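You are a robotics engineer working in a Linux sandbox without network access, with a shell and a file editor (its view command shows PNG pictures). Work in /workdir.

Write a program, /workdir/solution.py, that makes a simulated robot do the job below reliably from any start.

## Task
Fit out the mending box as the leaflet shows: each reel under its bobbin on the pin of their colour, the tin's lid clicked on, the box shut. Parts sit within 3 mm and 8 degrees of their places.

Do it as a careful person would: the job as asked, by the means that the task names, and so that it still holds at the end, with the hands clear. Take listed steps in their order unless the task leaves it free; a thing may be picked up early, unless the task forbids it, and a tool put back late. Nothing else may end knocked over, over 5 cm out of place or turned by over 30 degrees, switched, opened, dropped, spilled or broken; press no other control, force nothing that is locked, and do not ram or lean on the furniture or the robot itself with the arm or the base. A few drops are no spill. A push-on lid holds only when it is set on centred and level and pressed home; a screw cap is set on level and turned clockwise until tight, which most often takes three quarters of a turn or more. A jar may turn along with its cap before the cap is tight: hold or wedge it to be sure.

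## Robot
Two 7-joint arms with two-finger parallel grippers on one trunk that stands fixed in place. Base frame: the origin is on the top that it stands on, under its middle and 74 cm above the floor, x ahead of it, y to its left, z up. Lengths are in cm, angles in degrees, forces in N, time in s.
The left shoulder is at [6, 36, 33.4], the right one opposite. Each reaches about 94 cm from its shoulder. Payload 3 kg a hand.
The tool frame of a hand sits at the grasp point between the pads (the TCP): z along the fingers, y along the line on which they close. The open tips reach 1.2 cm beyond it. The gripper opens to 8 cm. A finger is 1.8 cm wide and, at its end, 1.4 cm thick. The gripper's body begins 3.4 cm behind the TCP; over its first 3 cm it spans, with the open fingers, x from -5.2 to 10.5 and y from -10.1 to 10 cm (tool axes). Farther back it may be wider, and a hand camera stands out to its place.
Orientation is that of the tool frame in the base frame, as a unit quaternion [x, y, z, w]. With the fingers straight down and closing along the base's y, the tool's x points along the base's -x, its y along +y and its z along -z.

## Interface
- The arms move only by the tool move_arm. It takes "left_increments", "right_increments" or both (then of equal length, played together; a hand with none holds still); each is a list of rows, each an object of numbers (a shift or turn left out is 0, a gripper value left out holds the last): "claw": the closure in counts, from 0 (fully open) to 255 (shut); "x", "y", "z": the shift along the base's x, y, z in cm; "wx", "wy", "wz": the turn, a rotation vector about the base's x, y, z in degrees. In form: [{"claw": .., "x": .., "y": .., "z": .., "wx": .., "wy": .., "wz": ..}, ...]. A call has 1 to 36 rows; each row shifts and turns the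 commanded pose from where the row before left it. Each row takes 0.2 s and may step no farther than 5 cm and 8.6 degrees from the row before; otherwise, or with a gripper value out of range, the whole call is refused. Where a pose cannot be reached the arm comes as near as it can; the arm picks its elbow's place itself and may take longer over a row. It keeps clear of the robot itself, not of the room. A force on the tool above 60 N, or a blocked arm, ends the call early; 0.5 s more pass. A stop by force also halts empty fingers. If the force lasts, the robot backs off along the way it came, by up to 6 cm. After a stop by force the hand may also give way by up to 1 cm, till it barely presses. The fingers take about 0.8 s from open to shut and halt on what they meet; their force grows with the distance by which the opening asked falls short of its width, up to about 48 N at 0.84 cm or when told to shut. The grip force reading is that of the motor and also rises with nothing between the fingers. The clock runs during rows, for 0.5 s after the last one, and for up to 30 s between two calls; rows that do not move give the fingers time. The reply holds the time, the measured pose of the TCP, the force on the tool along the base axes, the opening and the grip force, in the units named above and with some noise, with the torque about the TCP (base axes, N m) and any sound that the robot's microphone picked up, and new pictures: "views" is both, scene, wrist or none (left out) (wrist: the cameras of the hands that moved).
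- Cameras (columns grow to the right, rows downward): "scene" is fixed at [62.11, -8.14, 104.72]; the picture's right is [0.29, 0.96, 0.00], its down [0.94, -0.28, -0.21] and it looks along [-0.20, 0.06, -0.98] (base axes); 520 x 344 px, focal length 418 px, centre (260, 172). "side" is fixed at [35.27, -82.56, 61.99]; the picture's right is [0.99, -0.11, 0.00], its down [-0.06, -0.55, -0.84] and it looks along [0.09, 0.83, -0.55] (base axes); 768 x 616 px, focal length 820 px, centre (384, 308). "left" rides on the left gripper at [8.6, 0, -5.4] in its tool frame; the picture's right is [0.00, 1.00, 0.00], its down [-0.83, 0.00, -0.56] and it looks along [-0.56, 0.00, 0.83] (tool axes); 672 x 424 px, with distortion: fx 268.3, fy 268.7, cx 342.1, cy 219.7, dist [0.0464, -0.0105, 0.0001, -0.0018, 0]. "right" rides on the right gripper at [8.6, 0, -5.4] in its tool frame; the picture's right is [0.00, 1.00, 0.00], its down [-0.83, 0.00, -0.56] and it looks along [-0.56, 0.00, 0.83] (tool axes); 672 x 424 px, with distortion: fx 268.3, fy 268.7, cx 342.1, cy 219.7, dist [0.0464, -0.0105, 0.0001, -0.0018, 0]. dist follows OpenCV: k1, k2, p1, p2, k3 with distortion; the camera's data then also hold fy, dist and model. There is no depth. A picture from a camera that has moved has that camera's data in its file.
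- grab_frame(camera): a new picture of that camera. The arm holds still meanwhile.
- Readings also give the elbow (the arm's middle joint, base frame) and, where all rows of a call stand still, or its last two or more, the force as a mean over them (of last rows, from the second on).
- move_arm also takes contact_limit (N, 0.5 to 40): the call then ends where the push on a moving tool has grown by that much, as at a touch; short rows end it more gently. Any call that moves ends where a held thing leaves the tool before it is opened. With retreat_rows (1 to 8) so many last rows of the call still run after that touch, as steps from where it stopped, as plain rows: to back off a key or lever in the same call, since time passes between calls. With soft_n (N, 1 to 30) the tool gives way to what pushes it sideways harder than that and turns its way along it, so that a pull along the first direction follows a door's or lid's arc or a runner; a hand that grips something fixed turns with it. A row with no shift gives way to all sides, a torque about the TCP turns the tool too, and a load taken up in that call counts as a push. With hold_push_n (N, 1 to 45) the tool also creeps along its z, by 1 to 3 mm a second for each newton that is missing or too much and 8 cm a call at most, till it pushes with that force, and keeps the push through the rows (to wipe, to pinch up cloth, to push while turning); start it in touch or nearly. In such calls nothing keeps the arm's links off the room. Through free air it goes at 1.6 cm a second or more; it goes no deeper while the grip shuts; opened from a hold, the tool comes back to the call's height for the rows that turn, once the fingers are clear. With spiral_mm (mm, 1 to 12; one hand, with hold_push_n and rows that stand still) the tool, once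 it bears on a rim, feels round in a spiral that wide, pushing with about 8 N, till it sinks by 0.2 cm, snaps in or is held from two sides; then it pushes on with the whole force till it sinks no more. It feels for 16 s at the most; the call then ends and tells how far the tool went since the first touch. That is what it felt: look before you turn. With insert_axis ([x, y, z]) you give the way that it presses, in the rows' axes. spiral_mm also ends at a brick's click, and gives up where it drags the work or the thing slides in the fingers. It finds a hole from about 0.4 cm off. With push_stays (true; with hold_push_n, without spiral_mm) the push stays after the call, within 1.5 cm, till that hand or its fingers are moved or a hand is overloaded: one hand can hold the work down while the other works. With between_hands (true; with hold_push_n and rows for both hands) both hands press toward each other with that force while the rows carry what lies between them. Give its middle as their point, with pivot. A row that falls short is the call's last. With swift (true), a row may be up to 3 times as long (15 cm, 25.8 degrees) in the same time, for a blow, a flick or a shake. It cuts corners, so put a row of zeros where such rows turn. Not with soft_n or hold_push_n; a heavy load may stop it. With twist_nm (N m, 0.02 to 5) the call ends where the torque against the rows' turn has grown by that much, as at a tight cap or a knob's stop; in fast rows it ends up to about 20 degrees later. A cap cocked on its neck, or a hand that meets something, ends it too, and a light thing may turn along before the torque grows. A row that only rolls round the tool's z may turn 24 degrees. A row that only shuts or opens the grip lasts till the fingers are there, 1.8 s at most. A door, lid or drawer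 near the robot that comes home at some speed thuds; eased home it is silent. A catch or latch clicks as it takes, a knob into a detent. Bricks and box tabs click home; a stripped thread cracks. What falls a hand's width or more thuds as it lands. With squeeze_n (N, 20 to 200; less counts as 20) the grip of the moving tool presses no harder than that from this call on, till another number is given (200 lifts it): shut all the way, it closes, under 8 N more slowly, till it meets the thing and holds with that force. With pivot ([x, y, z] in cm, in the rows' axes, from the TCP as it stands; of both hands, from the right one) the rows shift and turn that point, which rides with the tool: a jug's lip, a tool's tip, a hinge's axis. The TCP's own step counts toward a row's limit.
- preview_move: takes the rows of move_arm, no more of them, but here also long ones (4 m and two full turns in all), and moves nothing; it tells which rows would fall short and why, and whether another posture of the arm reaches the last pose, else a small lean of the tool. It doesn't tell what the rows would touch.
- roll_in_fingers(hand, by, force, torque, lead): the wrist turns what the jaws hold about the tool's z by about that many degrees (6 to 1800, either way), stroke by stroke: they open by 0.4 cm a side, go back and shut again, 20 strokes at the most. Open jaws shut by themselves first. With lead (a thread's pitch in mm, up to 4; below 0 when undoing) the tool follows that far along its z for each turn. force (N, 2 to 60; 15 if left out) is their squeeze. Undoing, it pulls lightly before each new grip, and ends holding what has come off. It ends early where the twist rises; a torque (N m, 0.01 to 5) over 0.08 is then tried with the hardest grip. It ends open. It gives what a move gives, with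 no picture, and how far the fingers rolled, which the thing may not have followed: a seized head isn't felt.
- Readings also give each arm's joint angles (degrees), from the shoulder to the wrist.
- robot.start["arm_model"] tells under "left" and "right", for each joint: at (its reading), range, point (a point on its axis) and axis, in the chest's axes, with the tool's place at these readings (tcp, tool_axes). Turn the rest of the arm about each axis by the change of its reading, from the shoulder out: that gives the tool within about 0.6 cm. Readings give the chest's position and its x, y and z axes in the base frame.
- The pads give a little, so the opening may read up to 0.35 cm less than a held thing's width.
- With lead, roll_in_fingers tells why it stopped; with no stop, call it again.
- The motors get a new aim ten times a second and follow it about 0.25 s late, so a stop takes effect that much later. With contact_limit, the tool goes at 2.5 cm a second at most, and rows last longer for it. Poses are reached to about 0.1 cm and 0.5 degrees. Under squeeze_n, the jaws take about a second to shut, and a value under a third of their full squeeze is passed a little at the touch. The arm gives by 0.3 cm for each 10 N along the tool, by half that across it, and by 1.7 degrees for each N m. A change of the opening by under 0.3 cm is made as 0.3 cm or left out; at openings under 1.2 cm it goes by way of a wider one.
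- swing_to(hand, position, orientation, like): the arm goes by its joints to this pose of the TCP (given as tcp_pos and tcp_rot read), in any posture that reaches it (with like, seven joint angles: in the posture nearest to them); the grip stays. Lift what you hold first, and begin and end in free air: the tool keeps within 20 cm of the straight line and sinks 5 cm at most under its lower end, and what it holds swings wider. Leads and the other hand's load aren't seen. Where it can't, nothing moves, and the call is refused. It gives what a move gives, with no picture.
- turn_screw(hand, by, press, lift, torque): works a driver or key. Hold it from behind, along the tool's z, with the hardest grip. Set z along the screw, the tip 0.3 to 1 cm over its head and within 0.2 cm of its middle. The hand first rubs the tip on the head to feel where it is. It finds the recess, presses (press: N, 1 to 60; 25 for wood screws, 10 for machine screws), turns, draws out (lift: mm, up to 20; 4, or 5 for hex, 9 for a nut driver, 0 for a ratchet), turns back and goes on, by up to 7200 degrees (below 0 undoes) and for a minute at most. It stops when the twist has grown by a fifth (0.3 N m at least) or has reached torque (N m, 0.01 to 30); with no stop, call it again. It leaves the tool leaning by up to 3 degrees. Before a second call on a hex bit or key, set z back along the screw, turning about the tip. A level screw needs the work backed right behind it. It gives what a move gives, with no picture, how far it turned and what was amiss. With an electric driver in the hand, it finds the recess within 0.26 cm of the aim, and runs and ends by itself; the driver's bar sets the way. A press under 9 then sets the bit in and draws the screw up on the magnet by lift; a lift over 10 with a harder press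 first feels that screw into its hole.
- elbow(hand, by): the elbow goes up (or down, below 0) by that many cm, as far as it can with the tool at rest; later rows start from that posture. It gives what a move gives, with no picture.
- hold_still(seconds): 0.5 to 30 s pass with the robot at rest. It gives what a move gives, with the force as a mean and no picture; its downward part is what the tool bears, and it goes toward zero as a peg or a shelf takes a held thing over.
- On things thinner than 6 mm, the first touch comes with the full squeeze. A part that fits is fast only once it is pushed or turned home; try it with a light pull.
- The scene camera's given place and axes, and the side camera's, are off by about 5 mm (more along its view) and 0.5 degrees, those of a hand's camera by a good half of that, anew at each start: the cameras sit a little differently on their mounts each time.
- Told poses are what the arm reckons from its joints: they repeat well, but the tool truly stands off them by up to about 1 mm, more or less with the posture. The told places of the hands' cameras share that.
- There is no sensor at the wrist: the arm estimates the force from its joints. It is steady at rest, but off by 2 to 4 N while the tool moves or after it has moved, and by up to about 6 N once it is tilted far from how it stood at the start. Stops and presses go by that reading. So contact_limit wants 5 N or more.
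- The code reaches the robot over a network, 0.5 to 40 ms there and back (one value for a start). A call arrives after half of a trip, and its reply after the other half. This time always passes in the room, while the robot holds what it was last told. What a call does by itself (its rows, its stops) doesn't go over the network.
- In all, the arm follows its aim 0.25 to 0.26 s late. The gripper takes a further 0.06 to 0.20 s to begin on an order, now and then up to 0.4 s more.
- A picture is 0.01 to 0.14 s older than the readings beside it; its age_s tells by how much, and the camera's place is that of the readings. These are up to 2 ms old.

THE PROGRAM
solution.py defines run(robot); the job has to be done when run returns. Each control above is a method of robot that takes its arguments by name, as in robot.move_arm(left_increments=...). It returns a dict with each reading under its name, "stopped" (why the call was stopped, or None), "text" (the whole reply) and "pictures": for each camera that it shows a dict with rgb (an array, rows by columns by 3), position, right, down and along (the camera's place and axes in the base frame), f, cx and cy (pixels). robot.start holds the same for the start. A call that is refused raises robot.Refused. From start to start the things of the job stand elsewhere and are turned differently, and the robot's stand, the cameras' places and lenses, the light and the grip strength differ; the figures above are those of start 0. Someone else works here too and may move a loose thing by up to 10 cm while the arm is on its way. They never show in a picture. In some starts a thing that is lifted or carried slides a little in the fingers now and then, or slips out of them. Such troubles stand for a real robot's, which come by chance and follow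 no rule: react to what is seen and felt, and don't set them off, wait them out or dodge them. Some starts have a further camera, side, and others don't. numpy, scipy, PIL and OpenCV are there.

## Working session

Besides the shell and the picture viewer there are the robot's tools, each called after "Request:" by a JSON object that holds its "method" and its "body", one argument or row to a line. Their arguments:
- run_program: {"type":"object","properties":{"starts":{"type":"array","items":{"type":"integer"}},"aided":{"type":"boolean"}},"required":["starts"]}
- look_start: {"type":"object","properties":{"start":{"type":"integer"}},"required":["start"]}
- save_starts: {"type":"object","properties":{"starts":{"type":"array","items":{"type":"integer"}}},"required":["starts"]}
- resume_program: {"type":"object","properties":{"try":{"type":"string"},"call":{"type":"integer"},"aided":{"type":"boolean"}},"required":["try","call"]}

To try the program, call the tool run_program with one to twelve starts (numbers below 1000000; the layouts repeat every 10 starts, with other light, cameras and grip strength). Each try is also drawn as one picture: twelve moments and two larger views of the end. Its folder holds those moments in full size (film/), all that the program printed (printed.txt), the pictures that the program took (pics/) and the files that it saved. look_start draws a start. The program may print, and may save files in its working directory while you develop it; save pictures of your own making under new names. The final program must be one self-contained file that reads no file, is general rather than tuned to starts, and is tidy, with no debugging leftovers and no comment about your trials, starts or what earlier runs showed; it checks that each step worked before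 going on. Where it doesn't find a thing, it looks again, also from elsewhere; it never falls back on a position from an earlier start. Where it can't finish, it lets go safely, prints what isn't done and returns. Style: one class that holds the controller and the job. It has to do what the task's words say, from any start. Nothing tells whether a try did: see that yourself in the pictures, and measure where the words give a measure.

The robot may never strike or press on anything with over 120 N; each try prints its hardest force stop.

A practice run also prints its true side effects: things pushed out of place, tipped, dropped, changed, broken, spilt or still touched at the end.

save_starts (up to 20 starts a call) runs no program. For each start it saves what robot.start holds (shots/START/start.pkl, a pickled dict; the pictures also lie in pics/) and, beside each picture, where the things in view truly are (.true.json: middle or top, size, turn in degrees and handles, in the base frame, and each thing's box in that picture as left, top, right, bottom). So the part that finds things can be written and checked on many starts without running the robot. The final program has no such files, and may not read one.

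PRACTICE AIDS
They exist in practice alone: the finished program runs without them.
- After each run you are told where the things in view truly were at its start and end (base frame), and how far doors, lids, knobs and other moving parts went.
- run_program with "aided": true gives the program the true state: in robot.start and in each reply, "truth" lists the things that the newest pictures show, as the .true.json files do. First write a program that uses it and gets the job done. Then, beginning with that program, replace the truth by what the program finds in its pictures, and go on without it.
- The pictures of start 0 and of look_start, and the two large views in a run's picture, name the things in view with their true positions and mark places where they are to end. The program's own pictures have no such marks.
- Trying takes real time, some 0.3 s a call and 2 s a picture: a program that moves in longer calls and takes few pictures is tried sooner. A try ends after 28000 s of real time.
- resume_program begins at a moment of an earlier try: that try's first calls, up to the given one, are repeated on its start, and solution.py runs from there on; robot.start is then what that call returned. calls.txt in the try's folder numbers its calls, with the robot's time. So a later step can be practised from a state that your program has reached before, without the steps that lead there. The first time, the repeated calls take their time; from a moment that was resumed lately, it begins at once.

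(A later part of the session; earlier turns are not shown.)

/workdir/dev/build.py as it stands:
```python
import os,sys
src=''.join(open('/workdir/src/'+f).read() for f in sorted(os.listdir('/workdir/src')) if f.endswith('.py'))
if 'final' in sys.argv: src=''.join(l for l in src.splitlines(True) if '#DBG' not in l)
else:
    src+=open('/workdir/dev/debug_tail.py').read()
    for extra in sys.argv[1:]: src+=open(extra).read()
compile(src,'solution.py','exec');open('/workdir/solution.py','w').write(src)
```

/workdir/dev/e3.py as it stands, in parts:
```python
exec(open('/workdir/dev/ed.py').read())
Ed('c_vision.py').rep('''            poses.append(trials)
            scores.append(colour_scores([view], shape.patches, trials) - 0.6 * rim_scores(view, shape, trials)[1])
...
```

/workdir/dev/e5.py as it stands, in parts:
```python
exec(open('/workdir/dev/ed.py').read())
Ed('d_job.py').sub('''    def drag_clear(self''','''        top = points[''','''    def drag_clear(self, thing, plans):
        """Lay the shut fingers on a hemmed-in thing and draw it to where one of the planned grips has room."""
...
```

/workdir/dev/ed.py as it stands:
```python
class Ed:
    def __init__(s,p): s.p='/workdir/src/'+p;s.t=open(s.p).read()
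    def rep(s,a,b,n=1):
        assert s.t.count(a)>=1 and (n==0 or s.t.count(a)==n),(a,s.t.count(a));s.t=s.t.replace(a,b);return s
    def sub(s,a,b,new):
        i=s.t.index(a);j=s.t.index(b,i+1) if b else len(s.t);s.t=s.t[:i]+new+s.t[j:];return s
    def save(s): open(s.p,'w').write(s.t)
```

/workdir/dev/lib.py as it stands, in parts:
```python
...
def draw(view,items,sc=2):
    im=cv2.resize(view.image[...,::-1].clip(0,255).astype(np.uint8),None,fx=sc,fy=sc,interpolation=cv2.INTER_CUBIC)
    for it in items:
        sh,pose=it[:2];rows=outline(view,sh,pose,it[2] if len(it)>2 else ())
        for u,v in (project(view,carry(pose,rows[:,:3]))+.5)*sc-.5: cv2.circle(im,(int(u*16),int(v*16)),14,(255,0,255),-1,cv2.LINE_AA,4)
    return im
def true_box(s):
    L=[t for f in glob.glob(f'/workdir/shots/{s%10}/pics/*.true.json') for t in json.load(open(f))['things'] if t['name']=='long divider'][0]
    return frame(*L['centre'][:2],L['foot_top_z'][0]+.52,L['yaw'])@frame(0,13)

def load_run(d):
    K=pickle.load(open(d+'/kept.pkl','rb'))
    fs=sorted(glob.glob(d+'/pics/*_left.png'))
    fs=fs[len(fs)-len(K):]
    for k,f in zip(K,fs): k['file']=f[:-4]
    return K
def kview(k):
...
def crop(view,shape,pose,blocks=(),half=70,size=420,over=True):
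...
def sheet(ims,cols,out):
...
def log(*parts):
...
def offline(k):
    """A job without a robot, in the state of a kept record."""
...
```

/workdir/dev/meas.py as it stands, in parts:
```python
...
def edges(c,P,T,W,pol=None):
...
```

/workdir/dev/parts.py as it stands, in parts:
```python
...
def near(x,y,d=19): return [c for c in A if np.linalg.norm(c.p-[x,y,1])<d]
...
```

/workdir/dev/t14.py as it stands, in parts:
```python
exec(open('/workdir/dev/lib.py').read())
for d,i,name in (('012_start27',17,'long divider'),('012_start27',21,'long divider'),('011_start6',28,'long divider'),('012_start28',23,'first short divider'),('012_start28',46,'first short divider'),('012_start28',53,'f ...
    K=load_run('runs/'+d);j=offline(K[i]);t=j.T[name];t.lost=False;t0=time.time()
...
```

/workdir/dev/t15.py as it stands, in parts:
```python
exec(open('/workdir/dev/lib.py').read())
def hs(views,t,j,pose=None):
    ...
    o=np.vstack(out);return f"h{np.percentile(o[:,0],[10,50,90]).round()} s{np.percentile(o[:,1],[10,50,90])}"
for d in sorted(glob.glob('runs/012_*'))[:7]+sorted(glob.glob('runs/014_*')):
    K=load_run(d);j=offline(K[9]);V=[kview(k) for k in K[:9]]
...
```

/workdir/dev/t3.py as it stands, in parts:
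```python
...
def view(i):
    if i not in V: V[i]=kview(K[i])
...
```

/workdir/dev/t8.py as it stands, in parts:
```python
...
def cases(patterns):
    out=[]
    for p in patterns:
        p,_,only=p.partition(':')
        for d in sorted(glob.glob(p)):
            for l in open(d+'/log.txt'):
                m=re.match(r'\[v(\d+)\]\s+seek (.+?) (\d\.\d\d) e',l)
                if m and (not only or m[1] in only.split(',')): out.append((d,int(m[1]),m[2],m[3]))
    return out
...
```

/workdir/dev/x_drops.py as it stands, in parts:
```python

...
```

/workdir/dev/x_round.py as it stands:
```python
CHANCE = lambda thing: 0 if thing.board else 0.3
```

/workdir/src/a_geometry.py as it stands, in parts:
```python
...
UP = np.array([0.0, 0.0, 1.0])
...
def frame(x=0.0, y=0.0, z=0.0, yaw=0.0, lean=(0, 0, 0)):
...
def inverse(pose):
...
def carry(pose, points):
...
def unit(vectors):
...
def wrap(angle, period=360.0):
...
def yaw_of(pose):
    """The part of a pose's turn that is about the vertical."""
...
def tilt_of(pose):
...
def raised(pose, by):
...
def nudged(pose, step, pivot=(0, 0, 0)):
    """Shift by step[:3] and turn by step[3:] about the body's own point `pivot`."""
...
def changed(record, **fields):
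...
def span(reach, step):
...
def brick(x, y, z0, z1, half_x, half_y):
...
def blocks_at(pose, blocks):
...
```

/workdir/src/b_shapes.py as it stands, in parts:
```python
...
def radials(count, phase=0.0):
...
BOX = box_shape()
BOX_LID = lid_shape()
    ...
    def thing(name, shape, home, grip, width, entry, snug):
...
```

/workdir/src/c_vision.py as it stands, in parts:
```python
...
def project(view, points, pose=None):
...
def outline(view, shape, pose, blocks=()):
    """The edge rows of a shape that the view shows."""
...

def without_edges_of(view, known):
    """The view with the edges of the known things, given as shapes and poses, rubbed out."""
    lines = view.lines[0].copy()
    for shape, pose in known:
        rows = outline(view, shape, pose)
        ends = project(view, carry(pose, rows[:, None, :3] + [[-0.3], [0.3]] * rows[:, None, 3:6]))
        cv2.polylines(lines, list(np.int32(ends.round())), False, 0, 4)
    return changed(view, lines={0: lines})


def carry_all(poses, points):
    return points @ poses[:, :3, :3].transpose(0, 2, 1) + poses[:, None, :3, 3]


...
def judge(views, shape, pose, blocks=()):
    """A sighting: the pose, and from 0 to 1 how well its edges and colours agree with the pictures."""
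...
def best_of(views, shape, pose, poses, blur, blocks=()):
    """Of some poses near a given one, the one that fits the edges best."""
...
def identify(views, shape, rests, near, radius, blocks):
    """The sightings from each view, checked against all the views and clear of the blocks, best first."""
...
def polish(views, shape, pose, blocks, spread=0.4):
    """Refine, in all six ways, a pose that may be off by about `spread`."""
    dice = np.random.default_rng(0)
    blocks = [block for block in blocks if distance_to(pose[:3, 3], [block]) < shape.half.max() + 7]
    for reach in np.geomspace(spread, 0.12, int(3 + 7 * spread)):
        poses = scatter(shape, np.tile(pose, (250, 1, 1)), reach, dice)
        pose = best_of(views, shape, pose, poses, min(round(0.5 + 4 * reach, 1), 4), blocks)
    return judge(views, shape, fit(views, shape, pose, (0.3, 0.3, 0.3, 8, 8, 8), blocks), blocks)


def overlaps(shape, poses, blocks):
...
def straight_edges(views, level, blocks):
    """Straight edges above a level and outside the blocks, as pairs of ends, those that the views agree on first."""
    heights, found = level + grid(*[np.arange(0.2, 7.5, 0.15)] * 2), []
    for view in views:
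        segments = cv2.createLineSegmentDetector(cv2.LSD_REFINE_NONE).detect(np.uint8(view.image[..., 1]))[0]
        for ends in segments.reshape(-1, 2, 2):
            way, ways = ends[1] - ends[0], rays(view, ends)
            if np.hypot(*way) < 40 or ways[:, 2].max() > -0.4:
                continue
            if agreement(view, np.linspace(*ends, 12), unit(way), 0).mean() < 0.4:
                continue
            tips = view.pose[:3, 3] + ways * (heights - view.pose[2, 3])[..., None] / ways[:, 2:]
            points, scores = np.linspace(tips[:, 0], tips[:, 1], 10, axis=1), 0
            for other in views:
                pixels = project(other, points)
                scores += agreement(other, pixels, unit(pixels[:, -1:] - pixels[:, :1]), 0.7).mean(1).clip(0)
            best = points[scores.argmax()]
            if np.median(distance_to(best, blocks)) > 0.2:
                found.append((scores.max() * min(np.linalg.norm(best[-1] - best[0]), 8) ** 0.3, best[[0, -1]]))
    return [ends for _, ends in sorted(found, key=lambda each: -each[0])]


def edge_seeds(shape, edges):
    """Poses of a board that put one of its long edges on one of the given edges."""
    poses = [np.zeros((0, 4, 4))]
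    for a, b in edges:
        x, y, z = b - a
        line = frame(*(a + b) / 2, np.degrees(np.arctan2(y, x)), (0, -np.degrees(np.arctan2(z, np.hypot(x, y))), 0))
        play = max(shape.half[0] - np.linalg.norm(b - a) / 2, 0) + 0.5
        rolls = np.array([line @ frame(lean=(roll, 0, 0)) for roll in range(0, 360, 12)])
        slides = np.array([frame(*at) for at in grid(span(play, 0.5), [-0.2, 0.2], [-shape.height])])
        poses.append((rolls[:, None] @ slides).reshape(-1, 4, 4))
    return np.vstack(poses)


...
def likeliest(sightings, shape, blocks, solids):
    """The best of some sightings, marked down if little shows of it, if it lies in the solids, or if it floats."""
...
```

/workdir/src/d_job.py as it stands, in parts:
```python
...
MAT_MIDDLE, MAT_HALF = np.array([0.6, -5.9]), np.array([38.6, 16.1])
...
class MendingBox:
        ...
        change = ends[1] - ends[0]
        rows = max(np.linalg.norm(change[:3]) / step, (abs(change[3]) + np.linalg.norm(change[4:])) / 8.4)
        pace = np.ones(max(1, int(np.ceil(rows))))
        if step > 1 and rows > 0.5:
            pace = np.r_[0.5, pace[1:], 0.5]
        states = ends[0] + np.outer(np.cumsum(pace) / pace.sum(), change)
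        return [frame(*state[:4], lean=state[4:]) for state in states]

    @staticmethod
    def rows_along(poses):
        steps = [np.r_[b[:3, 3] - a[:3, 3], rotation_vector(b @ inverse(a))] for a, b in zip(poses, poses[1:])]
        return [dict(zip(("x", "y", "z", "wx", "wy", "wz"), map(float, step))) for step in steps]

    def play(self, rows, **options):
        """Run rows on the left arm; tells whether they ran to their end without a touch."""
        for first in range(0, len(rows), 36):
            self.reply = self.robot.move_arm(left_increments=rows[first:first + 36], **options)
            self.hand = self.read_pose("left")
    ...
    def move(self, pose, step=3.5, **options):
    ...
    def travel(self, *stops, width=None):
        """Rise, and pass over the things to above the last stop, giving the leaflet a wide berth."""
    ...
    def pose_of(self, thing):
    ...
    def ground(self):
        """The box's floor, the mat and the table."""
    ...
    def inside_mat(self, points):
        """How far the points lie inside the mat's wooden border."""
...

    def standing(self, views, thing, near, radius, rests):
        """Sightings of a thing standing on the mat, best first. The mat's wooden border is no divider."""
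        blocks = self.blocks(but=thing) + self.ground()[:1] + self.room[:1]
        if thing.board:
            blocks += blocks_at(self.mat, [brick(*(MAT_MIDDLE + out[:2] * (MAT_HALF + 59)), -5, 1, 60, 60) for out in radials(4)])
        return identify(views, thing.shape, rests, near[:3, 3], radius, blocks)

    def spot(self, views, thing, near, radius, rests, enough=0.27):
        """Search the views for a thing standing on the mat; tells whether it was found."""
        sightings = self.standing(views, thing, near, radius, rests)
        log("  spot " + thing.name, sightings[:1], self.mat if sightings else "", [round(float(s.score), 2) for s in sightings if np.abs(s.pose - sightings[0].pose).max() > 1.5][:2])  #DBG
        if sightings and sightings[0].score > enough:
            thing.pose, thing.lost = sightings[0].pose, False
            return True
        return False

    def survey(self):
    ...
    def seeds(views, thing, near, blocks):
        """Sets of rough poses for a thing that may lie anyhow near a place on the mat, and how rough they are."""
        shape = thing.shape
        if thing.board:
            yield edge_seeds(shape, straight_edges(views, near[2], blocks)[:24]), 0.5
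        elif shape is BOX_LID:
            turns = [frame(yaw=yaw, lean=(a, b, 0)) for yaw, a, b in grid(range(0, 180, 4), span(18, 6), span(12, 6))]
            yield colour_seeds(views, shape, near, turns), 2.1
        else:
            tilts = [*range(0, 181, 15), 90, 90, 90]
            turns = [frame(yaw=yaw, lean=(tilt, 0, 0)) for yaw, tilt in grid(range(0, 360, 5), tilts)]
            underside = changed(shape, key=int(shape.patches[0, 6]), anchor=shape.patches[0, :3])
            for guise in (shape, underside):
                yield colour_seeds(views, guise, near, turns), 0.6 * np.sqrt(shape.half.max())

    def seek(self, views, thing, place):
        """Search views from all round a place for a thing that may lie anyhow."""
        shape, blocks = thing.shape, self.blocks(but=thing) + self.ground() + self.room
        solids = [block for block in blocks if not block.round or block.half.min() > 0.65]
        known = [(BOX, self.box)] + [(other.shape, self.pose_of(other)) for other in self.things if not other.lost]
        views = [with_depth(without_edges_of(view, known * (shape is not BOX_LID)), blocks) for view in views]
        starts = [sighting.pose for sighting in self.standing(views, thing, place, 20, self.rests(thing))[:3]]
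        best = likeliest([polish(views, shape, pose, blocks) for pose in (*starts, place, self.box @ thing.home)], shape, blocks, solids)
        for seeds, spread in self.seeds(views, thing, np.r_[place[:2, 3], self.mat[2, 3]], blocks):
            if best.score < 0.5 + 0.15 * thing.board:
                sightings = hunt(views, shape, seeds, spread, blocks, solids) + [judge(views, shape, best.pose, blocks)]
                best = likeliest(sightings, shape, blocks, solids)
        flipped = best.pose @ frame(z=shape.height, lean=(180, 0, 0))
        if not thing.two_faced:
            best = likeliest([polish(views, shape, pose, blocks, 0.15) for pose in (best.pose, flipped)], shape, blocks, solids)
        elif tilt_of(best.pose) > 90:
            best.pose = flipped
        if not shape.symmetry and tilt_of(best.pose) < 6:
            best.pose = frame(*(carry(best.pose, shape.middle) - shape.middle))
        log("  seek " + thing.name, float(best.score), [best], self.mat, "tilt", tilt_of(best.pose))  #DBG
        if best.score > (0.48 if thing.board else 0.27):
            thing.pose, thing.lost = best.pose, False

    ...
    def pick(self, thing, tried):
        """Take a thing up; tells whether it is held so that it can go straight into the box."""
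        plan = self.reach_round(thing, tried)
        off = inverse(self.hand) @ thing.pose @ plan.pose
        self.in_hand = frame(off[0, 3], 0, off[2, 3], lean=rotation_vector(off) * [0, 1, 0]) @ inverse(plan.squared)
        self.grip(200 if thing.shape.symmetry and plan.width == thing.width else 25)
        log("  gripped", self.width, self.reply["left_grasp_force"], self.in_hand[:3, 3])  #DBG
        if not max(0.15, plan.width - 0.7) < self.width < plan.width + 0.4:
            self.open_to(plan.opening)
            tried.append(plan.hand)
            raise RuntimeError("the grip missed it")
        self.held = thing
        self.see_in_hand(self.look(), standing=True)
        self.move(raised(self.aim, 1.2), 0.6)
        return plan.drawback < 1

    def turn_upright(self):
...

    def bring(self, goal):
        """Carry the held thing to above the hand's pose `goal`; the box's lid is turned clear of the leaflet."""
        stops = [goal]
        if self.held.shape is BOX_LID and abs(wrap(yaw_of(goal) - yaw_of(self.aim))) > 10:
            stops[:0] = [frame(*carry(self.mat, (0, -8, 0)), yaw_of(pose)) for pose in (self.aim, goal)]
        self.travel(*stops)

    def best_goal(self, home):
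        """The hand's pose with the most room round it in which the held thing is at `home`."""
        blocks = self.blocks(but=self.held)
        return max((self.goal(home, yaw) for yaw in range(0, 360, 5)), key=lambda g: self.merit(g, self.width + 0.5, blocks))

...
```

View /workdir/dev/a.png

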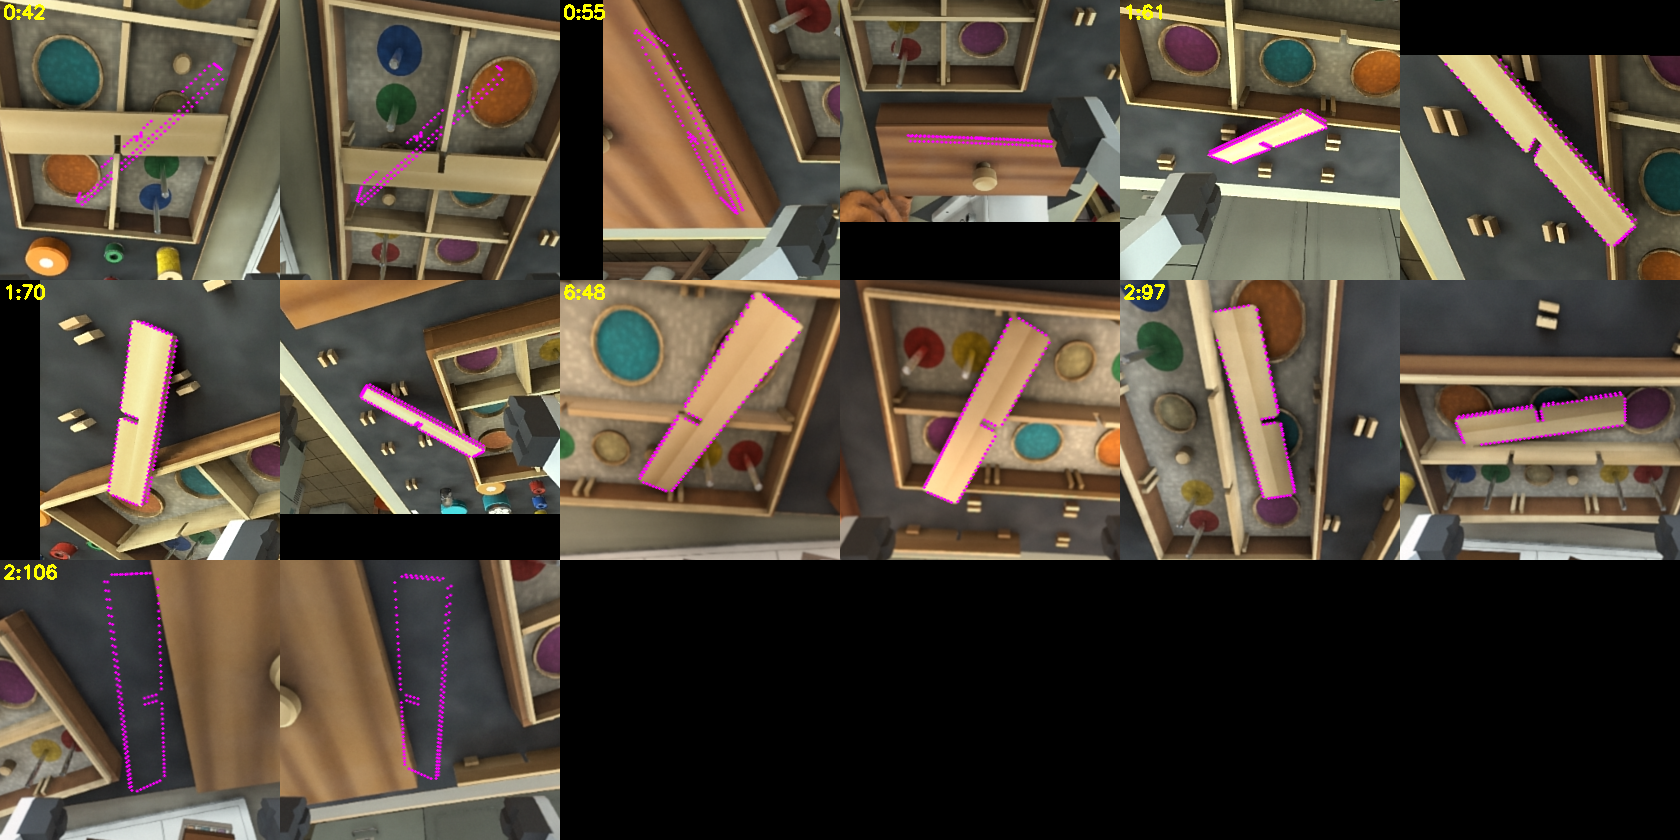

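```bash
cd /workdir && cat > /tmp/e6.py <<'E'
exec(open('/workdir/dev/ed.py').read())
e=Ed('c_vision.py')
e.sub('def without_edges_of(','def carry_all(','''def dim_edges_of(view, known):
    """The view with the edges of the known things, given as shapes and poses, counting for less."""
    weights = np.ones(view.names.shape, np.float32)
    for shape, pose in known:
        rows = outline(view, shape, pose)
        ends = project(view, carry(pose, rows[:, None, :3] + [[-0.3], [0.3]] * rows[:, None, 3:6]))
        cv2.polylines(weights, list(np.int32(ends.round())), False, 0.45, 4)
    return changed(view, lines={0: view.lines[0] * weights[..., None]})


''').rep('unit(way), 0).mean() < 0.4','unit(way), 0).mean() < 0.45').save()
e=Ed('d_job.py').rep('without_edges_of','dim_edges_of').rep('(0.48 if thing.board','(0.42 if thing.board').save()
E
python3 /tmp/e6.py; time python3 dev/t8.py runs/014_start0:19,42,51,55,59,63,80 runs/014_start1:36,74,78 runs/011_start0:51,69,87 runs/014_start2:19,36,106 runs/014_start3:36,61 runs/014_start4:19 runs/014_start5:19,36,86,107 runs/014_start6:19,77 runs/014_start7:36,53 runs/012_start27:16 runs/011_start5:16 runs/011_start6:12 | sed 's/ divider//' | cut -c1-170
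```

```text
014_start0 v19 31s was 0.55 long 0.61 e0.61 c1.00 n732 [ 0.09 -1.56  2.05] yaw -180 tilt 8.89 err (0.1, 9)
014_start0 v42 27s was 0.52 second short 0.35 e0.35 c1.00 n475 [4.32 1.45 3.68] yaw -82 tilt 89.98 err (3.06, 90)
014_start0 v51 24s was 0.45 second short 0.38 e0.44 c0.96 n372 [-25.33 -21.87   0.79] yaw 180 tilt 36.57 err (14.1, 0)
014_start0 v55 27s was 0.43 second short 0.47 e0.47 c1.00 n519 [ 4.44 -0.06  3.74] yaw 97 tilt 90.06 err (0.25, 90)
014_start0 v59 20s was 0.31 second short 0.34 e0.38 c0.97 n457 [26.54 10.36  3.52] yaw 20 tilt 171.91 err (14.1, 0)
014_start0 v63 24s was 0.68 second short 0.44 e0.46 c0.96 n330 [ -6.31 -22.63   2.95] yaw -176 tilt 176.92 err (22.82, 0)
014_start0 v80 19s was 0.56 second short 0.38 e0.40 c0.98 n459 [26.31 10.37  3.46] yaw 22 tilt 172.31 err (13.7, 0)
014_start1 v36 27s was 0.85 first short 0.85 e0.86 c0.99 n528 [  9.23 -16.15   0.25] yaw -169 tilt 73.60 err (0.1, 73)
014_start1 v74 27s was 0.42 second short 0.72 e0.72 c1.00 n465 [ -0.72 -12.62   2.23] yaw -144 tilt 77.26 err (0.07, 77)
014_start1 v78 19s was 0.37 second short 0.32 e0.33 c0.97 n466 [25.58 10.33  2.84] yaw 23 tilt 164.03 err (18.07, 0)
014_start2 v19 27s was 0.59 long 0.62 e0.62 c1.00 n733 [ 0.02 -0.85  0.58] yaw -0 tilt 0.18 err (0.18, 0)
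014_start2 v36 23s was 0.61 first short 0.68 e0.71 c0.97 n470 [-3.87 -6.1   1.3 ] yaw -169 tilt 91.34 err (0.1, 90)
014_start2 v106 20s was 0.37 first short 0.45 e0.47 c0.96 n324 [ 4.68 -6.08  1.45] yaw -162 tilt 90.87 err (0.54, 90)
014_start3 v36 23s was 0.59 first short 0.66 e0.69 c0.97 n475 [-0.33 -2.8   3.94] yaw -113 tilt 92.39 err (0.1, 91)
014_start3 v61 24s was 0.74 second short 0.75 e0.77 c0.97 n433 [ -2.86 -12.89   1.42] yaw 176 tilt 112.37 err (0.07, 113)
014_start4 v19 31s was 0.57 long 0.34 e0.40 c0.86 n441 [21.32  9.06  2.62] yaw 16 tilt 144.10 err (2.21, 121)
014_start5 v19 32s was 0.57 long 0.61 e0.61 c1.00 n734 [-0.48  0.21  2.25] yaw 179 tilt 8.05 err (0.14, 8)
014_start5 v36 26s was 0.55 first short 0.63 e0.64 c1.00 n528 [-4.19 -1.56  3.81] yaw -121 tilt 90.52 err (0.12, 92)
014_start5 v86 22s was 0.76 second short 0.76 e0.77 c0.99 n528 [ -7.19 -18.28   1.45] yaw -0 tilt 114.52 err (0.15, 116)
014_start5 v107 20s was 0.64 second short 0.65 e0.65 c0.99 n388 [ -3.37 -16.85   0.  ] yaw -93 tilt 0.21 err (0.14, 180)
014_start6 v19 36s was 0.88 long 0.46 e0.49 c1.00 n390 [ 10.17 -24.73   0.16] yaw -180 tilt 53.87 err (16.57, 90)
014_start6 v77 30s was 0.62 second short 0.61 e0.63 c0.97 n395 [ -0.73 -13.91   3.09] yaw -25 tilt 179.44 err (0.17, 180)
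014_start7 v36 16s was 0.79 first short 0.79 e0.79 c1.00 n503 [ 10.96 -18.26   0.56] yaw 2 tilt 8.56 err (0.08, 8)
014_start7 v53 27s was 0.59 second short 0.69 e0.69 c1.00 n482 [-1.16 -6.31  3.01] yaw -149 tilt 86.60 err (0.09, 86)
012_start27 v16 30s was 0.52 long 0.54 e0.65 c0.83 n600 [-0.   -9.14  0.08] yaw -0 tilt 0.60 err None
011_start5 v16 32s was 0.51 long 0.55 e0.55 c1.00 n724 [0.11 0.09 2.19] yaw -179 tilt 4.20 err (0.21, 4)
011_start6 v12 38s was 0.50 long 0.58 e0.58 c1.00 n551 [ -0.03 -12.97   0.07] yaw -0 tilt 0.74 err (0.17, 0)
real	6m8.564s
user	11m9.501s
sys	0m32.824s
```

```bash
cd /workdir && cat > /tmp/e7.py <<'E'
exec(open('/workdir/dev/ed.py').read())
e=Ed('d_job.py')
e.sub('    def standing(','    def spot(','''    def mat_border(self):
        """The wood round the mat, whose edges are not those of a divider."""
        middles = MAT_MIDDLE + radials(4)[:, :2] * (MAT_HALF + 59)
        return blocks_at(self.mat, [brick(x, y, -5, 1, 60, 60) for x, y in middles])

    def standing(self, views, thing, near, radius, rests):
        """Sightings of a thing standing on the mat, best first."""
        blocks = self.blocks(but=thing) + self.ground()[:1] + self.room[:1] + self.mat_border() * thing.board
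        return identify(views, thing.shape, rests, near[:3, 3], radius, blocks)

''')
e.rep('''    @staticmethod
    def seeds(views,''','''    def seeds(self, views,''').rep('straight_edges(views, near[2], blocks)','straight_edges(views, near[2], blocks + self.mat_border())').save()
E
python3 /tmp/e7.py; cat > dev/t16.py <<'E'
exec(open('/workdir/dev/lib.py').read())
ims=[]
for d,i,n in (('014_start0',42,'second short divider'),('014_start4',19,'long divider'),('014_start6',19,'long divider'),('014_start5',107,'second short divider')):
    K=load_run('runs/'+d);ks=K[i-3:i+1];j=offline(ks[-1]);t=j.T[n];t.lost=True;views=[kview(k) for k in ks]
    blocks=j.blocks(but=t)+j.ground()+j.room
    known=[(BOX,j.box)]+[(o.shape,j.pose_of(o)) for o in j.things if not o.lost]
    views=[dim_edges_of(v,known) for v in views]
    E=straight_edges(views,j.mat[2,3],blocks+j.mat_border());print(d,len(E))
    print(' '.join(str(carry(inverse(j.mat),e).round().astype(int).ravel().tolist()).replace(' ','') for e in E[:24]))
    v=views[1];im=draw(v,[],1)
    for r,e in enumerate(E[:24]): cv2.polylines(im,[np.int32(project(v,np.linspace(*e,8)))],False,(255,0,255),1)
    ims.append(im)
sheet(ims,2,'dev/a.png')
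E
python3 dev/t16.py
```

```text
014_start0 50
[5,-7,4,5,0,4] [1,7,4,2,-7,4] [4,1,4,4,7,4] [5,-7,4,4,0,4] [5,-7,4,4,0,4] [5,-7,4,4,0,4] [4,1,4,4,7,4] [4,1,4,4,7,4] [3,8,6,-2,8,5] [1,0,4,2,-7,4] [-6,11,6,12,11,7] [1,7,4,2,-7,4] [5,-2,2,5,-6,2] [4,1,4,4,7,4] [1,7,4,1,0,4] [10,8,6,7,8,6] [17,14,3,8,13,3] [-4,-5,2,-3,-1,3] [7,8,7,4,8,6] [-13,8,5,16,8,7] [1,8,3,2,-7,4] [15,8,7,11,8,7] [-6,8,5,-13,9,5] [-13,9,6,-5,9,7]
014_start4 62
[-11,1,3,10,0,4] [-11,1,3,12,0,4] [10,0,4,-11,1,3] [11,0,5,-11,1,3] [-12,1,3,12,0,4] [12,3,3,5,3,3] [-12,1,3,12,0,4] [-1,1,4,-6,1,4] [12,0,5,-11,1,4] [10,3,3,5,3,3] [5,0,4,1,0,4] [-4,2,3,-10,2,3] [-4,2,3,-11,2,3] [-21,-5,3,-20,7,3] [-19,6,4,-20,-6,3] [-4,2,3,-9,2,3] [1,3,2,-3,3,2] [12,3,3,7,3,3] [12,2,3,7,3,3] [-2,10,1,21,10,1] [8,8,6,4,8,6] [-9,15,3,-13,12,7] [-8,3,2,-12,3,2] [4,10,7,-2,10,7]
014_start6 57
[-4,-12,0,3,-12,1] [-4,-12,0,4,-12,0] [5,-12,0,12,-12,0] [-3,-12,1,4,-12,0] [4,-12,1,12,-12,0] [4,-12,0,12,-12,1] [-12,11,6,7,16,3] [-13,8,5,8,8,6] [-8,-12,0,-4,-12,1] [-12,-12,0,-4,-12,0] [-10,-8,5,-4,-8,5] [-8,-10,0,-4,-10,0] [12,-11,0,5,-11,0] [-6,15,3,-7,12,6] [-8,-18,5,15,-18,5] [11,-8,5,5,-8,5] [-21,-16,4,-21,8,3] [6,-9,4,-10,-9,4] [-10,-9,4,-12,-12,1] [-10,2,3,-10,-2,4] [-26,13,0,-15,10,4] [10,10,7,-1,10,6] [-3,-10,3,4,-9,5] [-20,-13,7,-20,-6,7]
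014_start5 149
[-3,-16,3,-3,-10,3] [-3,-10,3,-4,-17,3] [-3,-17,3,-3,-10,3] [-4,-24,3,-3,-9,3] [-3,-10,3,-4,-16,3] [-4,-24,3,-3,-17,3] [-4,-17,3,-4,-24,3] [-3,-9,3,-4,-16,3] [-4,-17,3,-4,-24,3] [-4,-24,3,-3,-18,3] [-3,-10,3,-4,-17,3] [-4,-17,3,-4,-24,3] [-5,-24,5,-11,-24,5] [-4,-17,3,-4,-21,3] [-4,-23,5,-20,-23,5] [-6,-21,6,-12,-21,6] [7,-26,5,-5,-26,5] [-3,-23,6,15,-23,6] [-3,-23,5,-24,-23,5] [8,-23,5,2,-23,5] [0,-24,5,-4,-24,5] [-11,-26,6,-18,-26,6] [2,-21,5,-3,-21,5] [-25,-21,5,-4,-21,6]
```

View /workdir/dev/a.png

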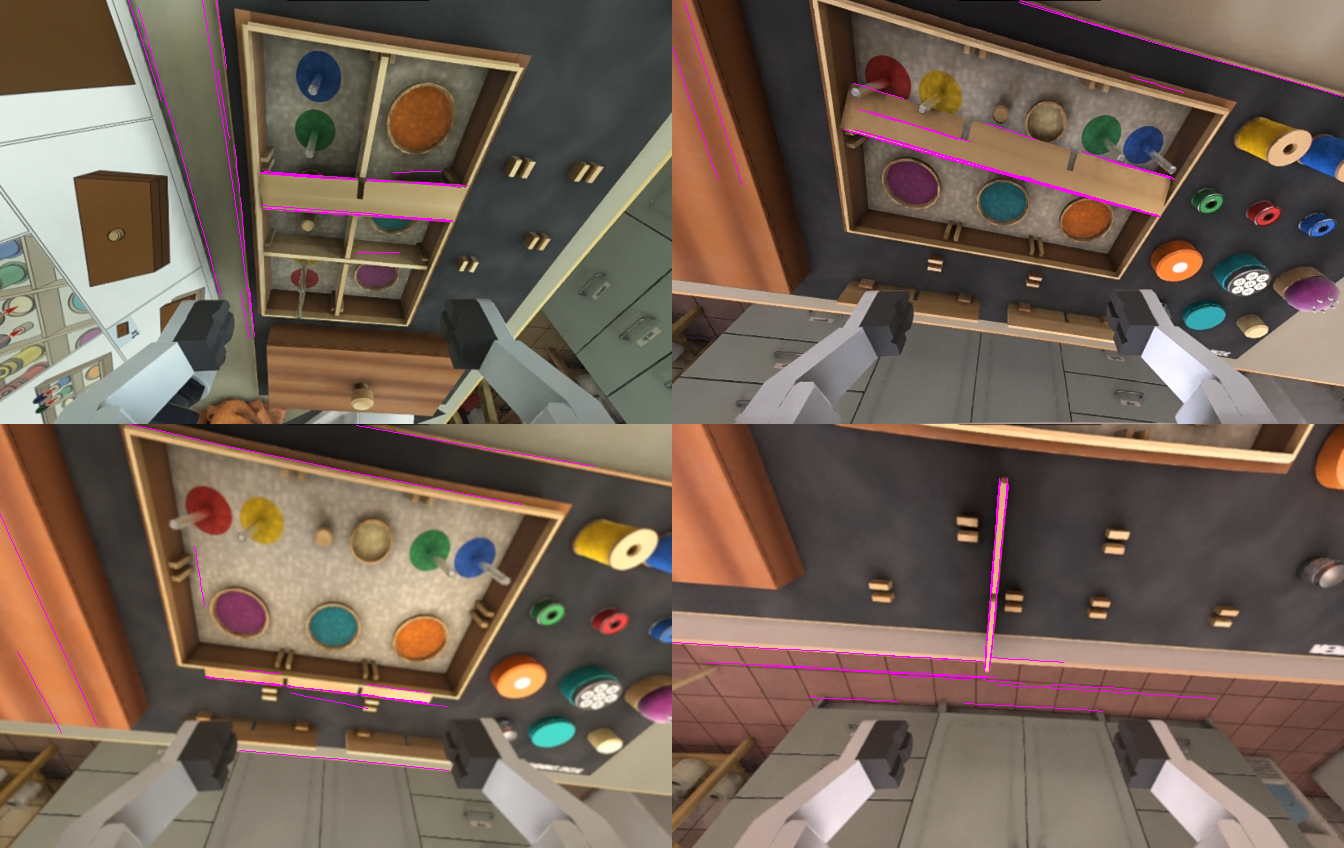

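```bash
cd /workdir && cat > /tmp/e8.py <<'E'
exec(open('/workdir/dev/ed.py').read())
e=Ed('d_job.py')
e.rep('''            yield edge_seeds(shape, straight_edges(views, near[2], blocks + self.mat_border())[:24]), 0.5
''','''            edges = straight_edges(views, near[2], blocks + self.mat_border())
            for some in (edges[:6], edges[6:18]):
                yield edge_seeds(shape, some), 0.5
''').rep('best.score < 0.5 + 0.15 * thing.board','best.score < 0.5 + 0.08 * thing.board').save()
e=Ed('c_vision.py')
e.rep('[-0.2, 0.2], [-shape.height])','[-0.2, 0.2], [-shape.height, 0])')
e.rep('''        pose = best_of(views, shape, pose, poses, min(round(0.5 + 4 * reach, 1), 4), blocks)
''','''        pose = best_of(views, shape, pose, poses, min(round(0.5 + 4 * reach, 1), 4), blocks)
    if shape.symmetry:
        pose = best_of(views, shape, pose, pose @ [frame(x) for x in span(2, 0.05)], 0.7, blocks)
''').save()
E
python3 /tmp/e8.py; time python3 dev/t8.py runs/014_start0:42,51,55,63 runs/014_start4:19 runs/014_start5:107,125 runs/014_start6:19,77 runs/012_start28:22,45,52 | sed 's/ divider//' | cut -c1-170
```

```text
014_start0 v42 36s was 0.52 second short 0.50 e0.50 c1.00 n483 [4.42 0.2  3.74] yaw -82 tilt 90.25 err (0.14, 90)
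014_start0 v51 30s was 0.45 second short 0.38 e0.44 c0.95 n362 [-26.65 -21.89   0.76] yaw 180 tilt 36.50 err (14.1, 0)
014_start0 v55 34s was 0.43 second short 0.52 e0.52 c1.00 n521 [4.42 0.21 3.73] yaw 98 tilt 90.13 err (0.15, 90)
014_start0 v63 33s was 0.68 second short 0.46 e0.59 c0.99 n307 [ -7.06 -25.32   0.41] yaw 180 tilt 31.53 err (24.88, 0)
014_start4 v19 29s was 0.57 long 0.63 e0.63 c1.00 n763 [-0.08  0.31  3.81] yaw -7 tilt 121.20 err (0.05, 121)
014_start5 v107 21s was 0.64 second short 0.64 e0.65 c0.99 n388 [ -3.37 -16.84   0.  ] yaw -93 tilt 0.18 err (0.14, 180)
014_start5 v125 10s was 0.72 second short 0.72 e0.72 c1.00 n371 [ -7.12 -18.31   2.99] yaw 131 tilt 179.53 err (0.15, 180)
014_start6 v19 37s was 0.88 long 0.88 e0.88 c1.00 n263 [-0.01 -8.98  0.22] yaw -0 tilt 87.28 err (0.17, 90)
014_start6 v77 30s was 0.62 second short 0.62 e0.63 c0.97 n395 [ -0.73 -13.91   3.08] yaw -30 tilt 179.44 err (0.17, 180)
012_start28 v22 29s was 0.71 first short 0.76 e0.77 c0.99 n465 [  2.61 -10.49   2.91] yaw 41 tilt 79.24 err None
012_start28 v45 14s was 0.77 first short 0.77 e0.80 c0.96 n520 [ 11.12 -17.51   1.12] yaw 4 tilt 107.23 err None
012_start28 v52 14s was 0.77 first short 0.77 e0.77 c1.00 n493 [ 11.19 -16.79   3.04] yaw -75 tilt 179.87 err None
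real	2m40.561s
user	5m2.865s
sys	0m14.250s
```

```bash
cd /workdir && cat > dev/t17.py <<'E'
exec(open('/workdir/dev/lib.py').read())
import re
ims=[]
for d in sorted(glob.glob('runs/014_*')):
    K=load_run(d)
    for l in open(d+'/log.txt'):
        m=re.match(r'\[v(\d+)\]\s+seek (.+?) (\d\.\d\d) e',l)
        if not m or float(m[3])<.5 or int(m[1])+1>=len(K): continue
        i=int(m[1]);j=offline(K[i+1]);t=j.T[m[2]];mid=carry(t.pose,t.shape.middle)
        tr=[x for k in K[i-3:i+1] for x in (k['truth']['things'] if isinstance(k['truth'],dict) else k['truth'] or []) if np.linalg.norm(mid-x['centre'])<.3]
        if not tr or ('start2' in d and i>50): continue
        views=[kview(k) for k in K[i-3:i+1]];blocks=j.blocks(but=t)+j.ground();sh=t.shape
        notch=changed(sh,edges=sh.edges[(abs(sh.edges[:,5])>.9)&(abs(sh.edges[:,0])<5)])
        out=[]
        for p in (t.pose,t.pose@frame(z=3,lean=(180,0,0))):
            out+=[judge(views,sh,p,blocks).edges,max(judge(views,notch,p@frame(x),blocks).edges for x in span(.15,.05))]
        print(d[9:],i,round(tilt_of(t.pose)),tr[0]['tilt'],np.array(out))
        if i==107: ims+=[crop(v,sh,t.pose,blocks,70,280,False) for v in views]
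sheet(ims,4,'dev/a.png')
E
python3 dev/t17.py
```

```text
start0 19 9 9 [0.69 0.49 0.59 0.16]
start1 19 0 0 [0.67 0.43 0.54 0.03]
start1 36 74 73 [ 0.86  0.81  0.74 -0.  ]
start1 44 1 0 [0.7  0.54 0.63 0.11]
start1 82 76 77 [ 0.82  0.78  0.66 -0.15]
start1 90 0 0 [0.83 0.76 0.77 0.4 ]
start2 19 0 0 [0.65 0.43 0.57 0.15]
start2 36 91 90 [ 0.81  0.81  0.66 -0.21]
start2 40 89 90 [ 0.8   0.8   0.66 -0.02]
start2 44 89 90 [ 0.81  0.81  0.68 -0.03]
start2 48 89 90 [ 0.82  0.79  0.68 -0.17]
start3 19 0 0 [0.68 0.31 0.59 0.05]
start3 36 92 91 [ 0.78  0.82  0.64 -0.02]
start3 44 0 0 [0.72 0.46 0.68 0.24]
start3 61 112 113 [ 0.78  0.83  0.61 -0.11]
start3 65 90 91 [ 0.79  0.8   0.66 -0.08]
start3 73 0 0 [0.82 0.75 0.76 0.37]
start4 19 121 121 [ 0.71  0.67  0.48 -0.06]
start5 19 8 8 [0.67 0.42 0.57 0.06]
start5 36 90 92 [ 0.73  0.82  0.6  -0.03]
start5 44 0 0 [0.66 0.38 0.61 0.13]
start5 61 115 116 [ 0.74  0.69  0.57 -0.26]
start5 65 118 119 [ 0.71  0.61  0.58 -0.22]
start5 74 112 114 [ 0.77  0.67  0.64 -0.2 ]
start5 78 88 90 [ 0.75  0.79  0.59 -0.23]
start5 86 115 116 [ 0.77  0.76  0.65 -0.06]
start5 97 111 112 [ 0.72  0.67  0.57 -0.18]
start5 107 0 180 [0.65 0.18 0.7  0.37]
start5 125 180 180 [0.72 0.51 0.67 0.27]
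start5 133 0 0 [0.74 0.67 0.68 0.22]
start6 19 87 90 [ 0.89  0.8   0.68 -0.15]
start6 23 89 90 [ 0.83  0.81  0.61 -0.06]
start6 31 1 0 [0.75 0.45 0.67 0.08]
start6 52 94 96 [0.77 0.79 0.65 0.02]
start6 60 1 0 [0.74 0.49 0.69 0.19]
start6 77 179 180 [ 0.63  0.16  0.57 -0.14]
start6 85 1 0 [0.84 0.73 0.78 0.4 ]
start7 19 0 0 [ 0.71  0.26  0.63 -0.09]
start7 36 9 8 [ 0.79  0.58  0.71 -0.09]
start7 53 87 86 [ 0.81  0.91  0.62 -0.16]
start7 61 0 0 [0.84 0.78 0.77 0.38]
```

View /workdir/dev/a.png

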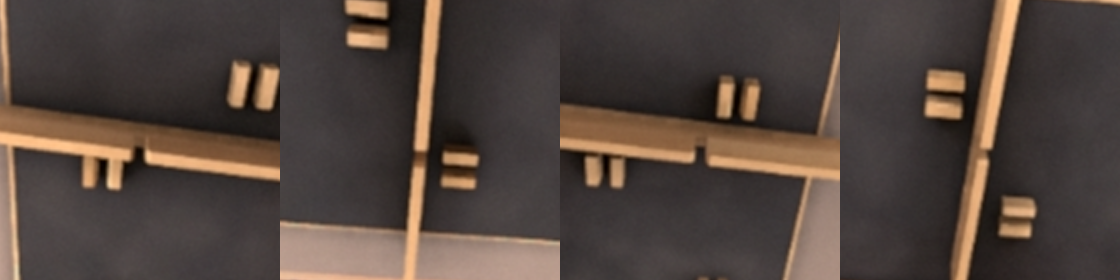

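```bash
cd /workdir && cat > /tmp/e9.py <<'E'
exec(open('/workdir/dev/ed.py').read())
e=Ed('d_job.py')
e.sub('        flipped = best.pose','        if not shape.symmetry and tilt_of(best.pose) < 6','''        flip = frame(z=shape.height, lean=(180, 0, 0))
        if not thing.two_faced:
            sightings = [polish(views, shape, pose, blocks, 0.15) for pose in (best.pose, best.pose @ flip)]
            sightings += [judge(views, shape, each.pose @ flip, blocks) for each in sightings]
            best = likeliest(sightings, shape, blocks, solids)
        elif tilt_of(best.pose) > 90:
            best.pose = best.pose @ flip
''')
e.rep('''        if best.score > (0.42 if thing.board else 0.27):
''','''        on_mat = self.inside_mat(carry(best.pose, shape.middle)) > 1
        if best.score > (0.27 if not thing.board else 0.42 if on_mat else 0.6):
''')
e.rep('''        self.move(raised(self.aim, 1.2), 0.6)
        return plan.drawback < 1
''','''        if thing.board:
            self.level_board()
        self.move(raised(self.aim, 1.2), 0.6)
        return plan.drawback < 1

    def level_board(self):
        """Raise the lower end of a held divider that slopes, so that it does not jam between the box's walls."""
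        along = self.pose_of(self.held)[:3, 0]
        if abs(along[2]) > 0.02:
            lift = abs(along[2]) * self.held.shape.half[0] * UP
            turn = np.degrees(np.arcsin(along[2])) * unit(np.cross(UP, along))
            self.move(nudged(self.aim, np.r_[lift, turn], carry(self.in_hand, self.held.shape.middle)), 0.4)
''')
e.sub('    def bring(','    def best_goal(','''    def bring(self, goal):
        """Carry the held thing to above the hand's pose `goal`. Long things are turned clear of the box and the leaflet."""
        stops = [goal]
        if self.held.shape.symmetry and abs(wrap(yaw_of(goal) - yaw_of(self.aim))) > 10:
            spot = carry(self.mat, (0, -8, 0)) if self.held.shape is BOX_LID else self.held.berth[:3, 3]
            stops[:0] = [frame(*spot, yaw_of(pose)) for pose in (self.aim, goal)]
        self.travel(*stops)

''').save()
E
python3 /tmp/e9.py; python3 dev/build.py dev/x_drops.py dev/x_round.py
```

```text
(no output)
```

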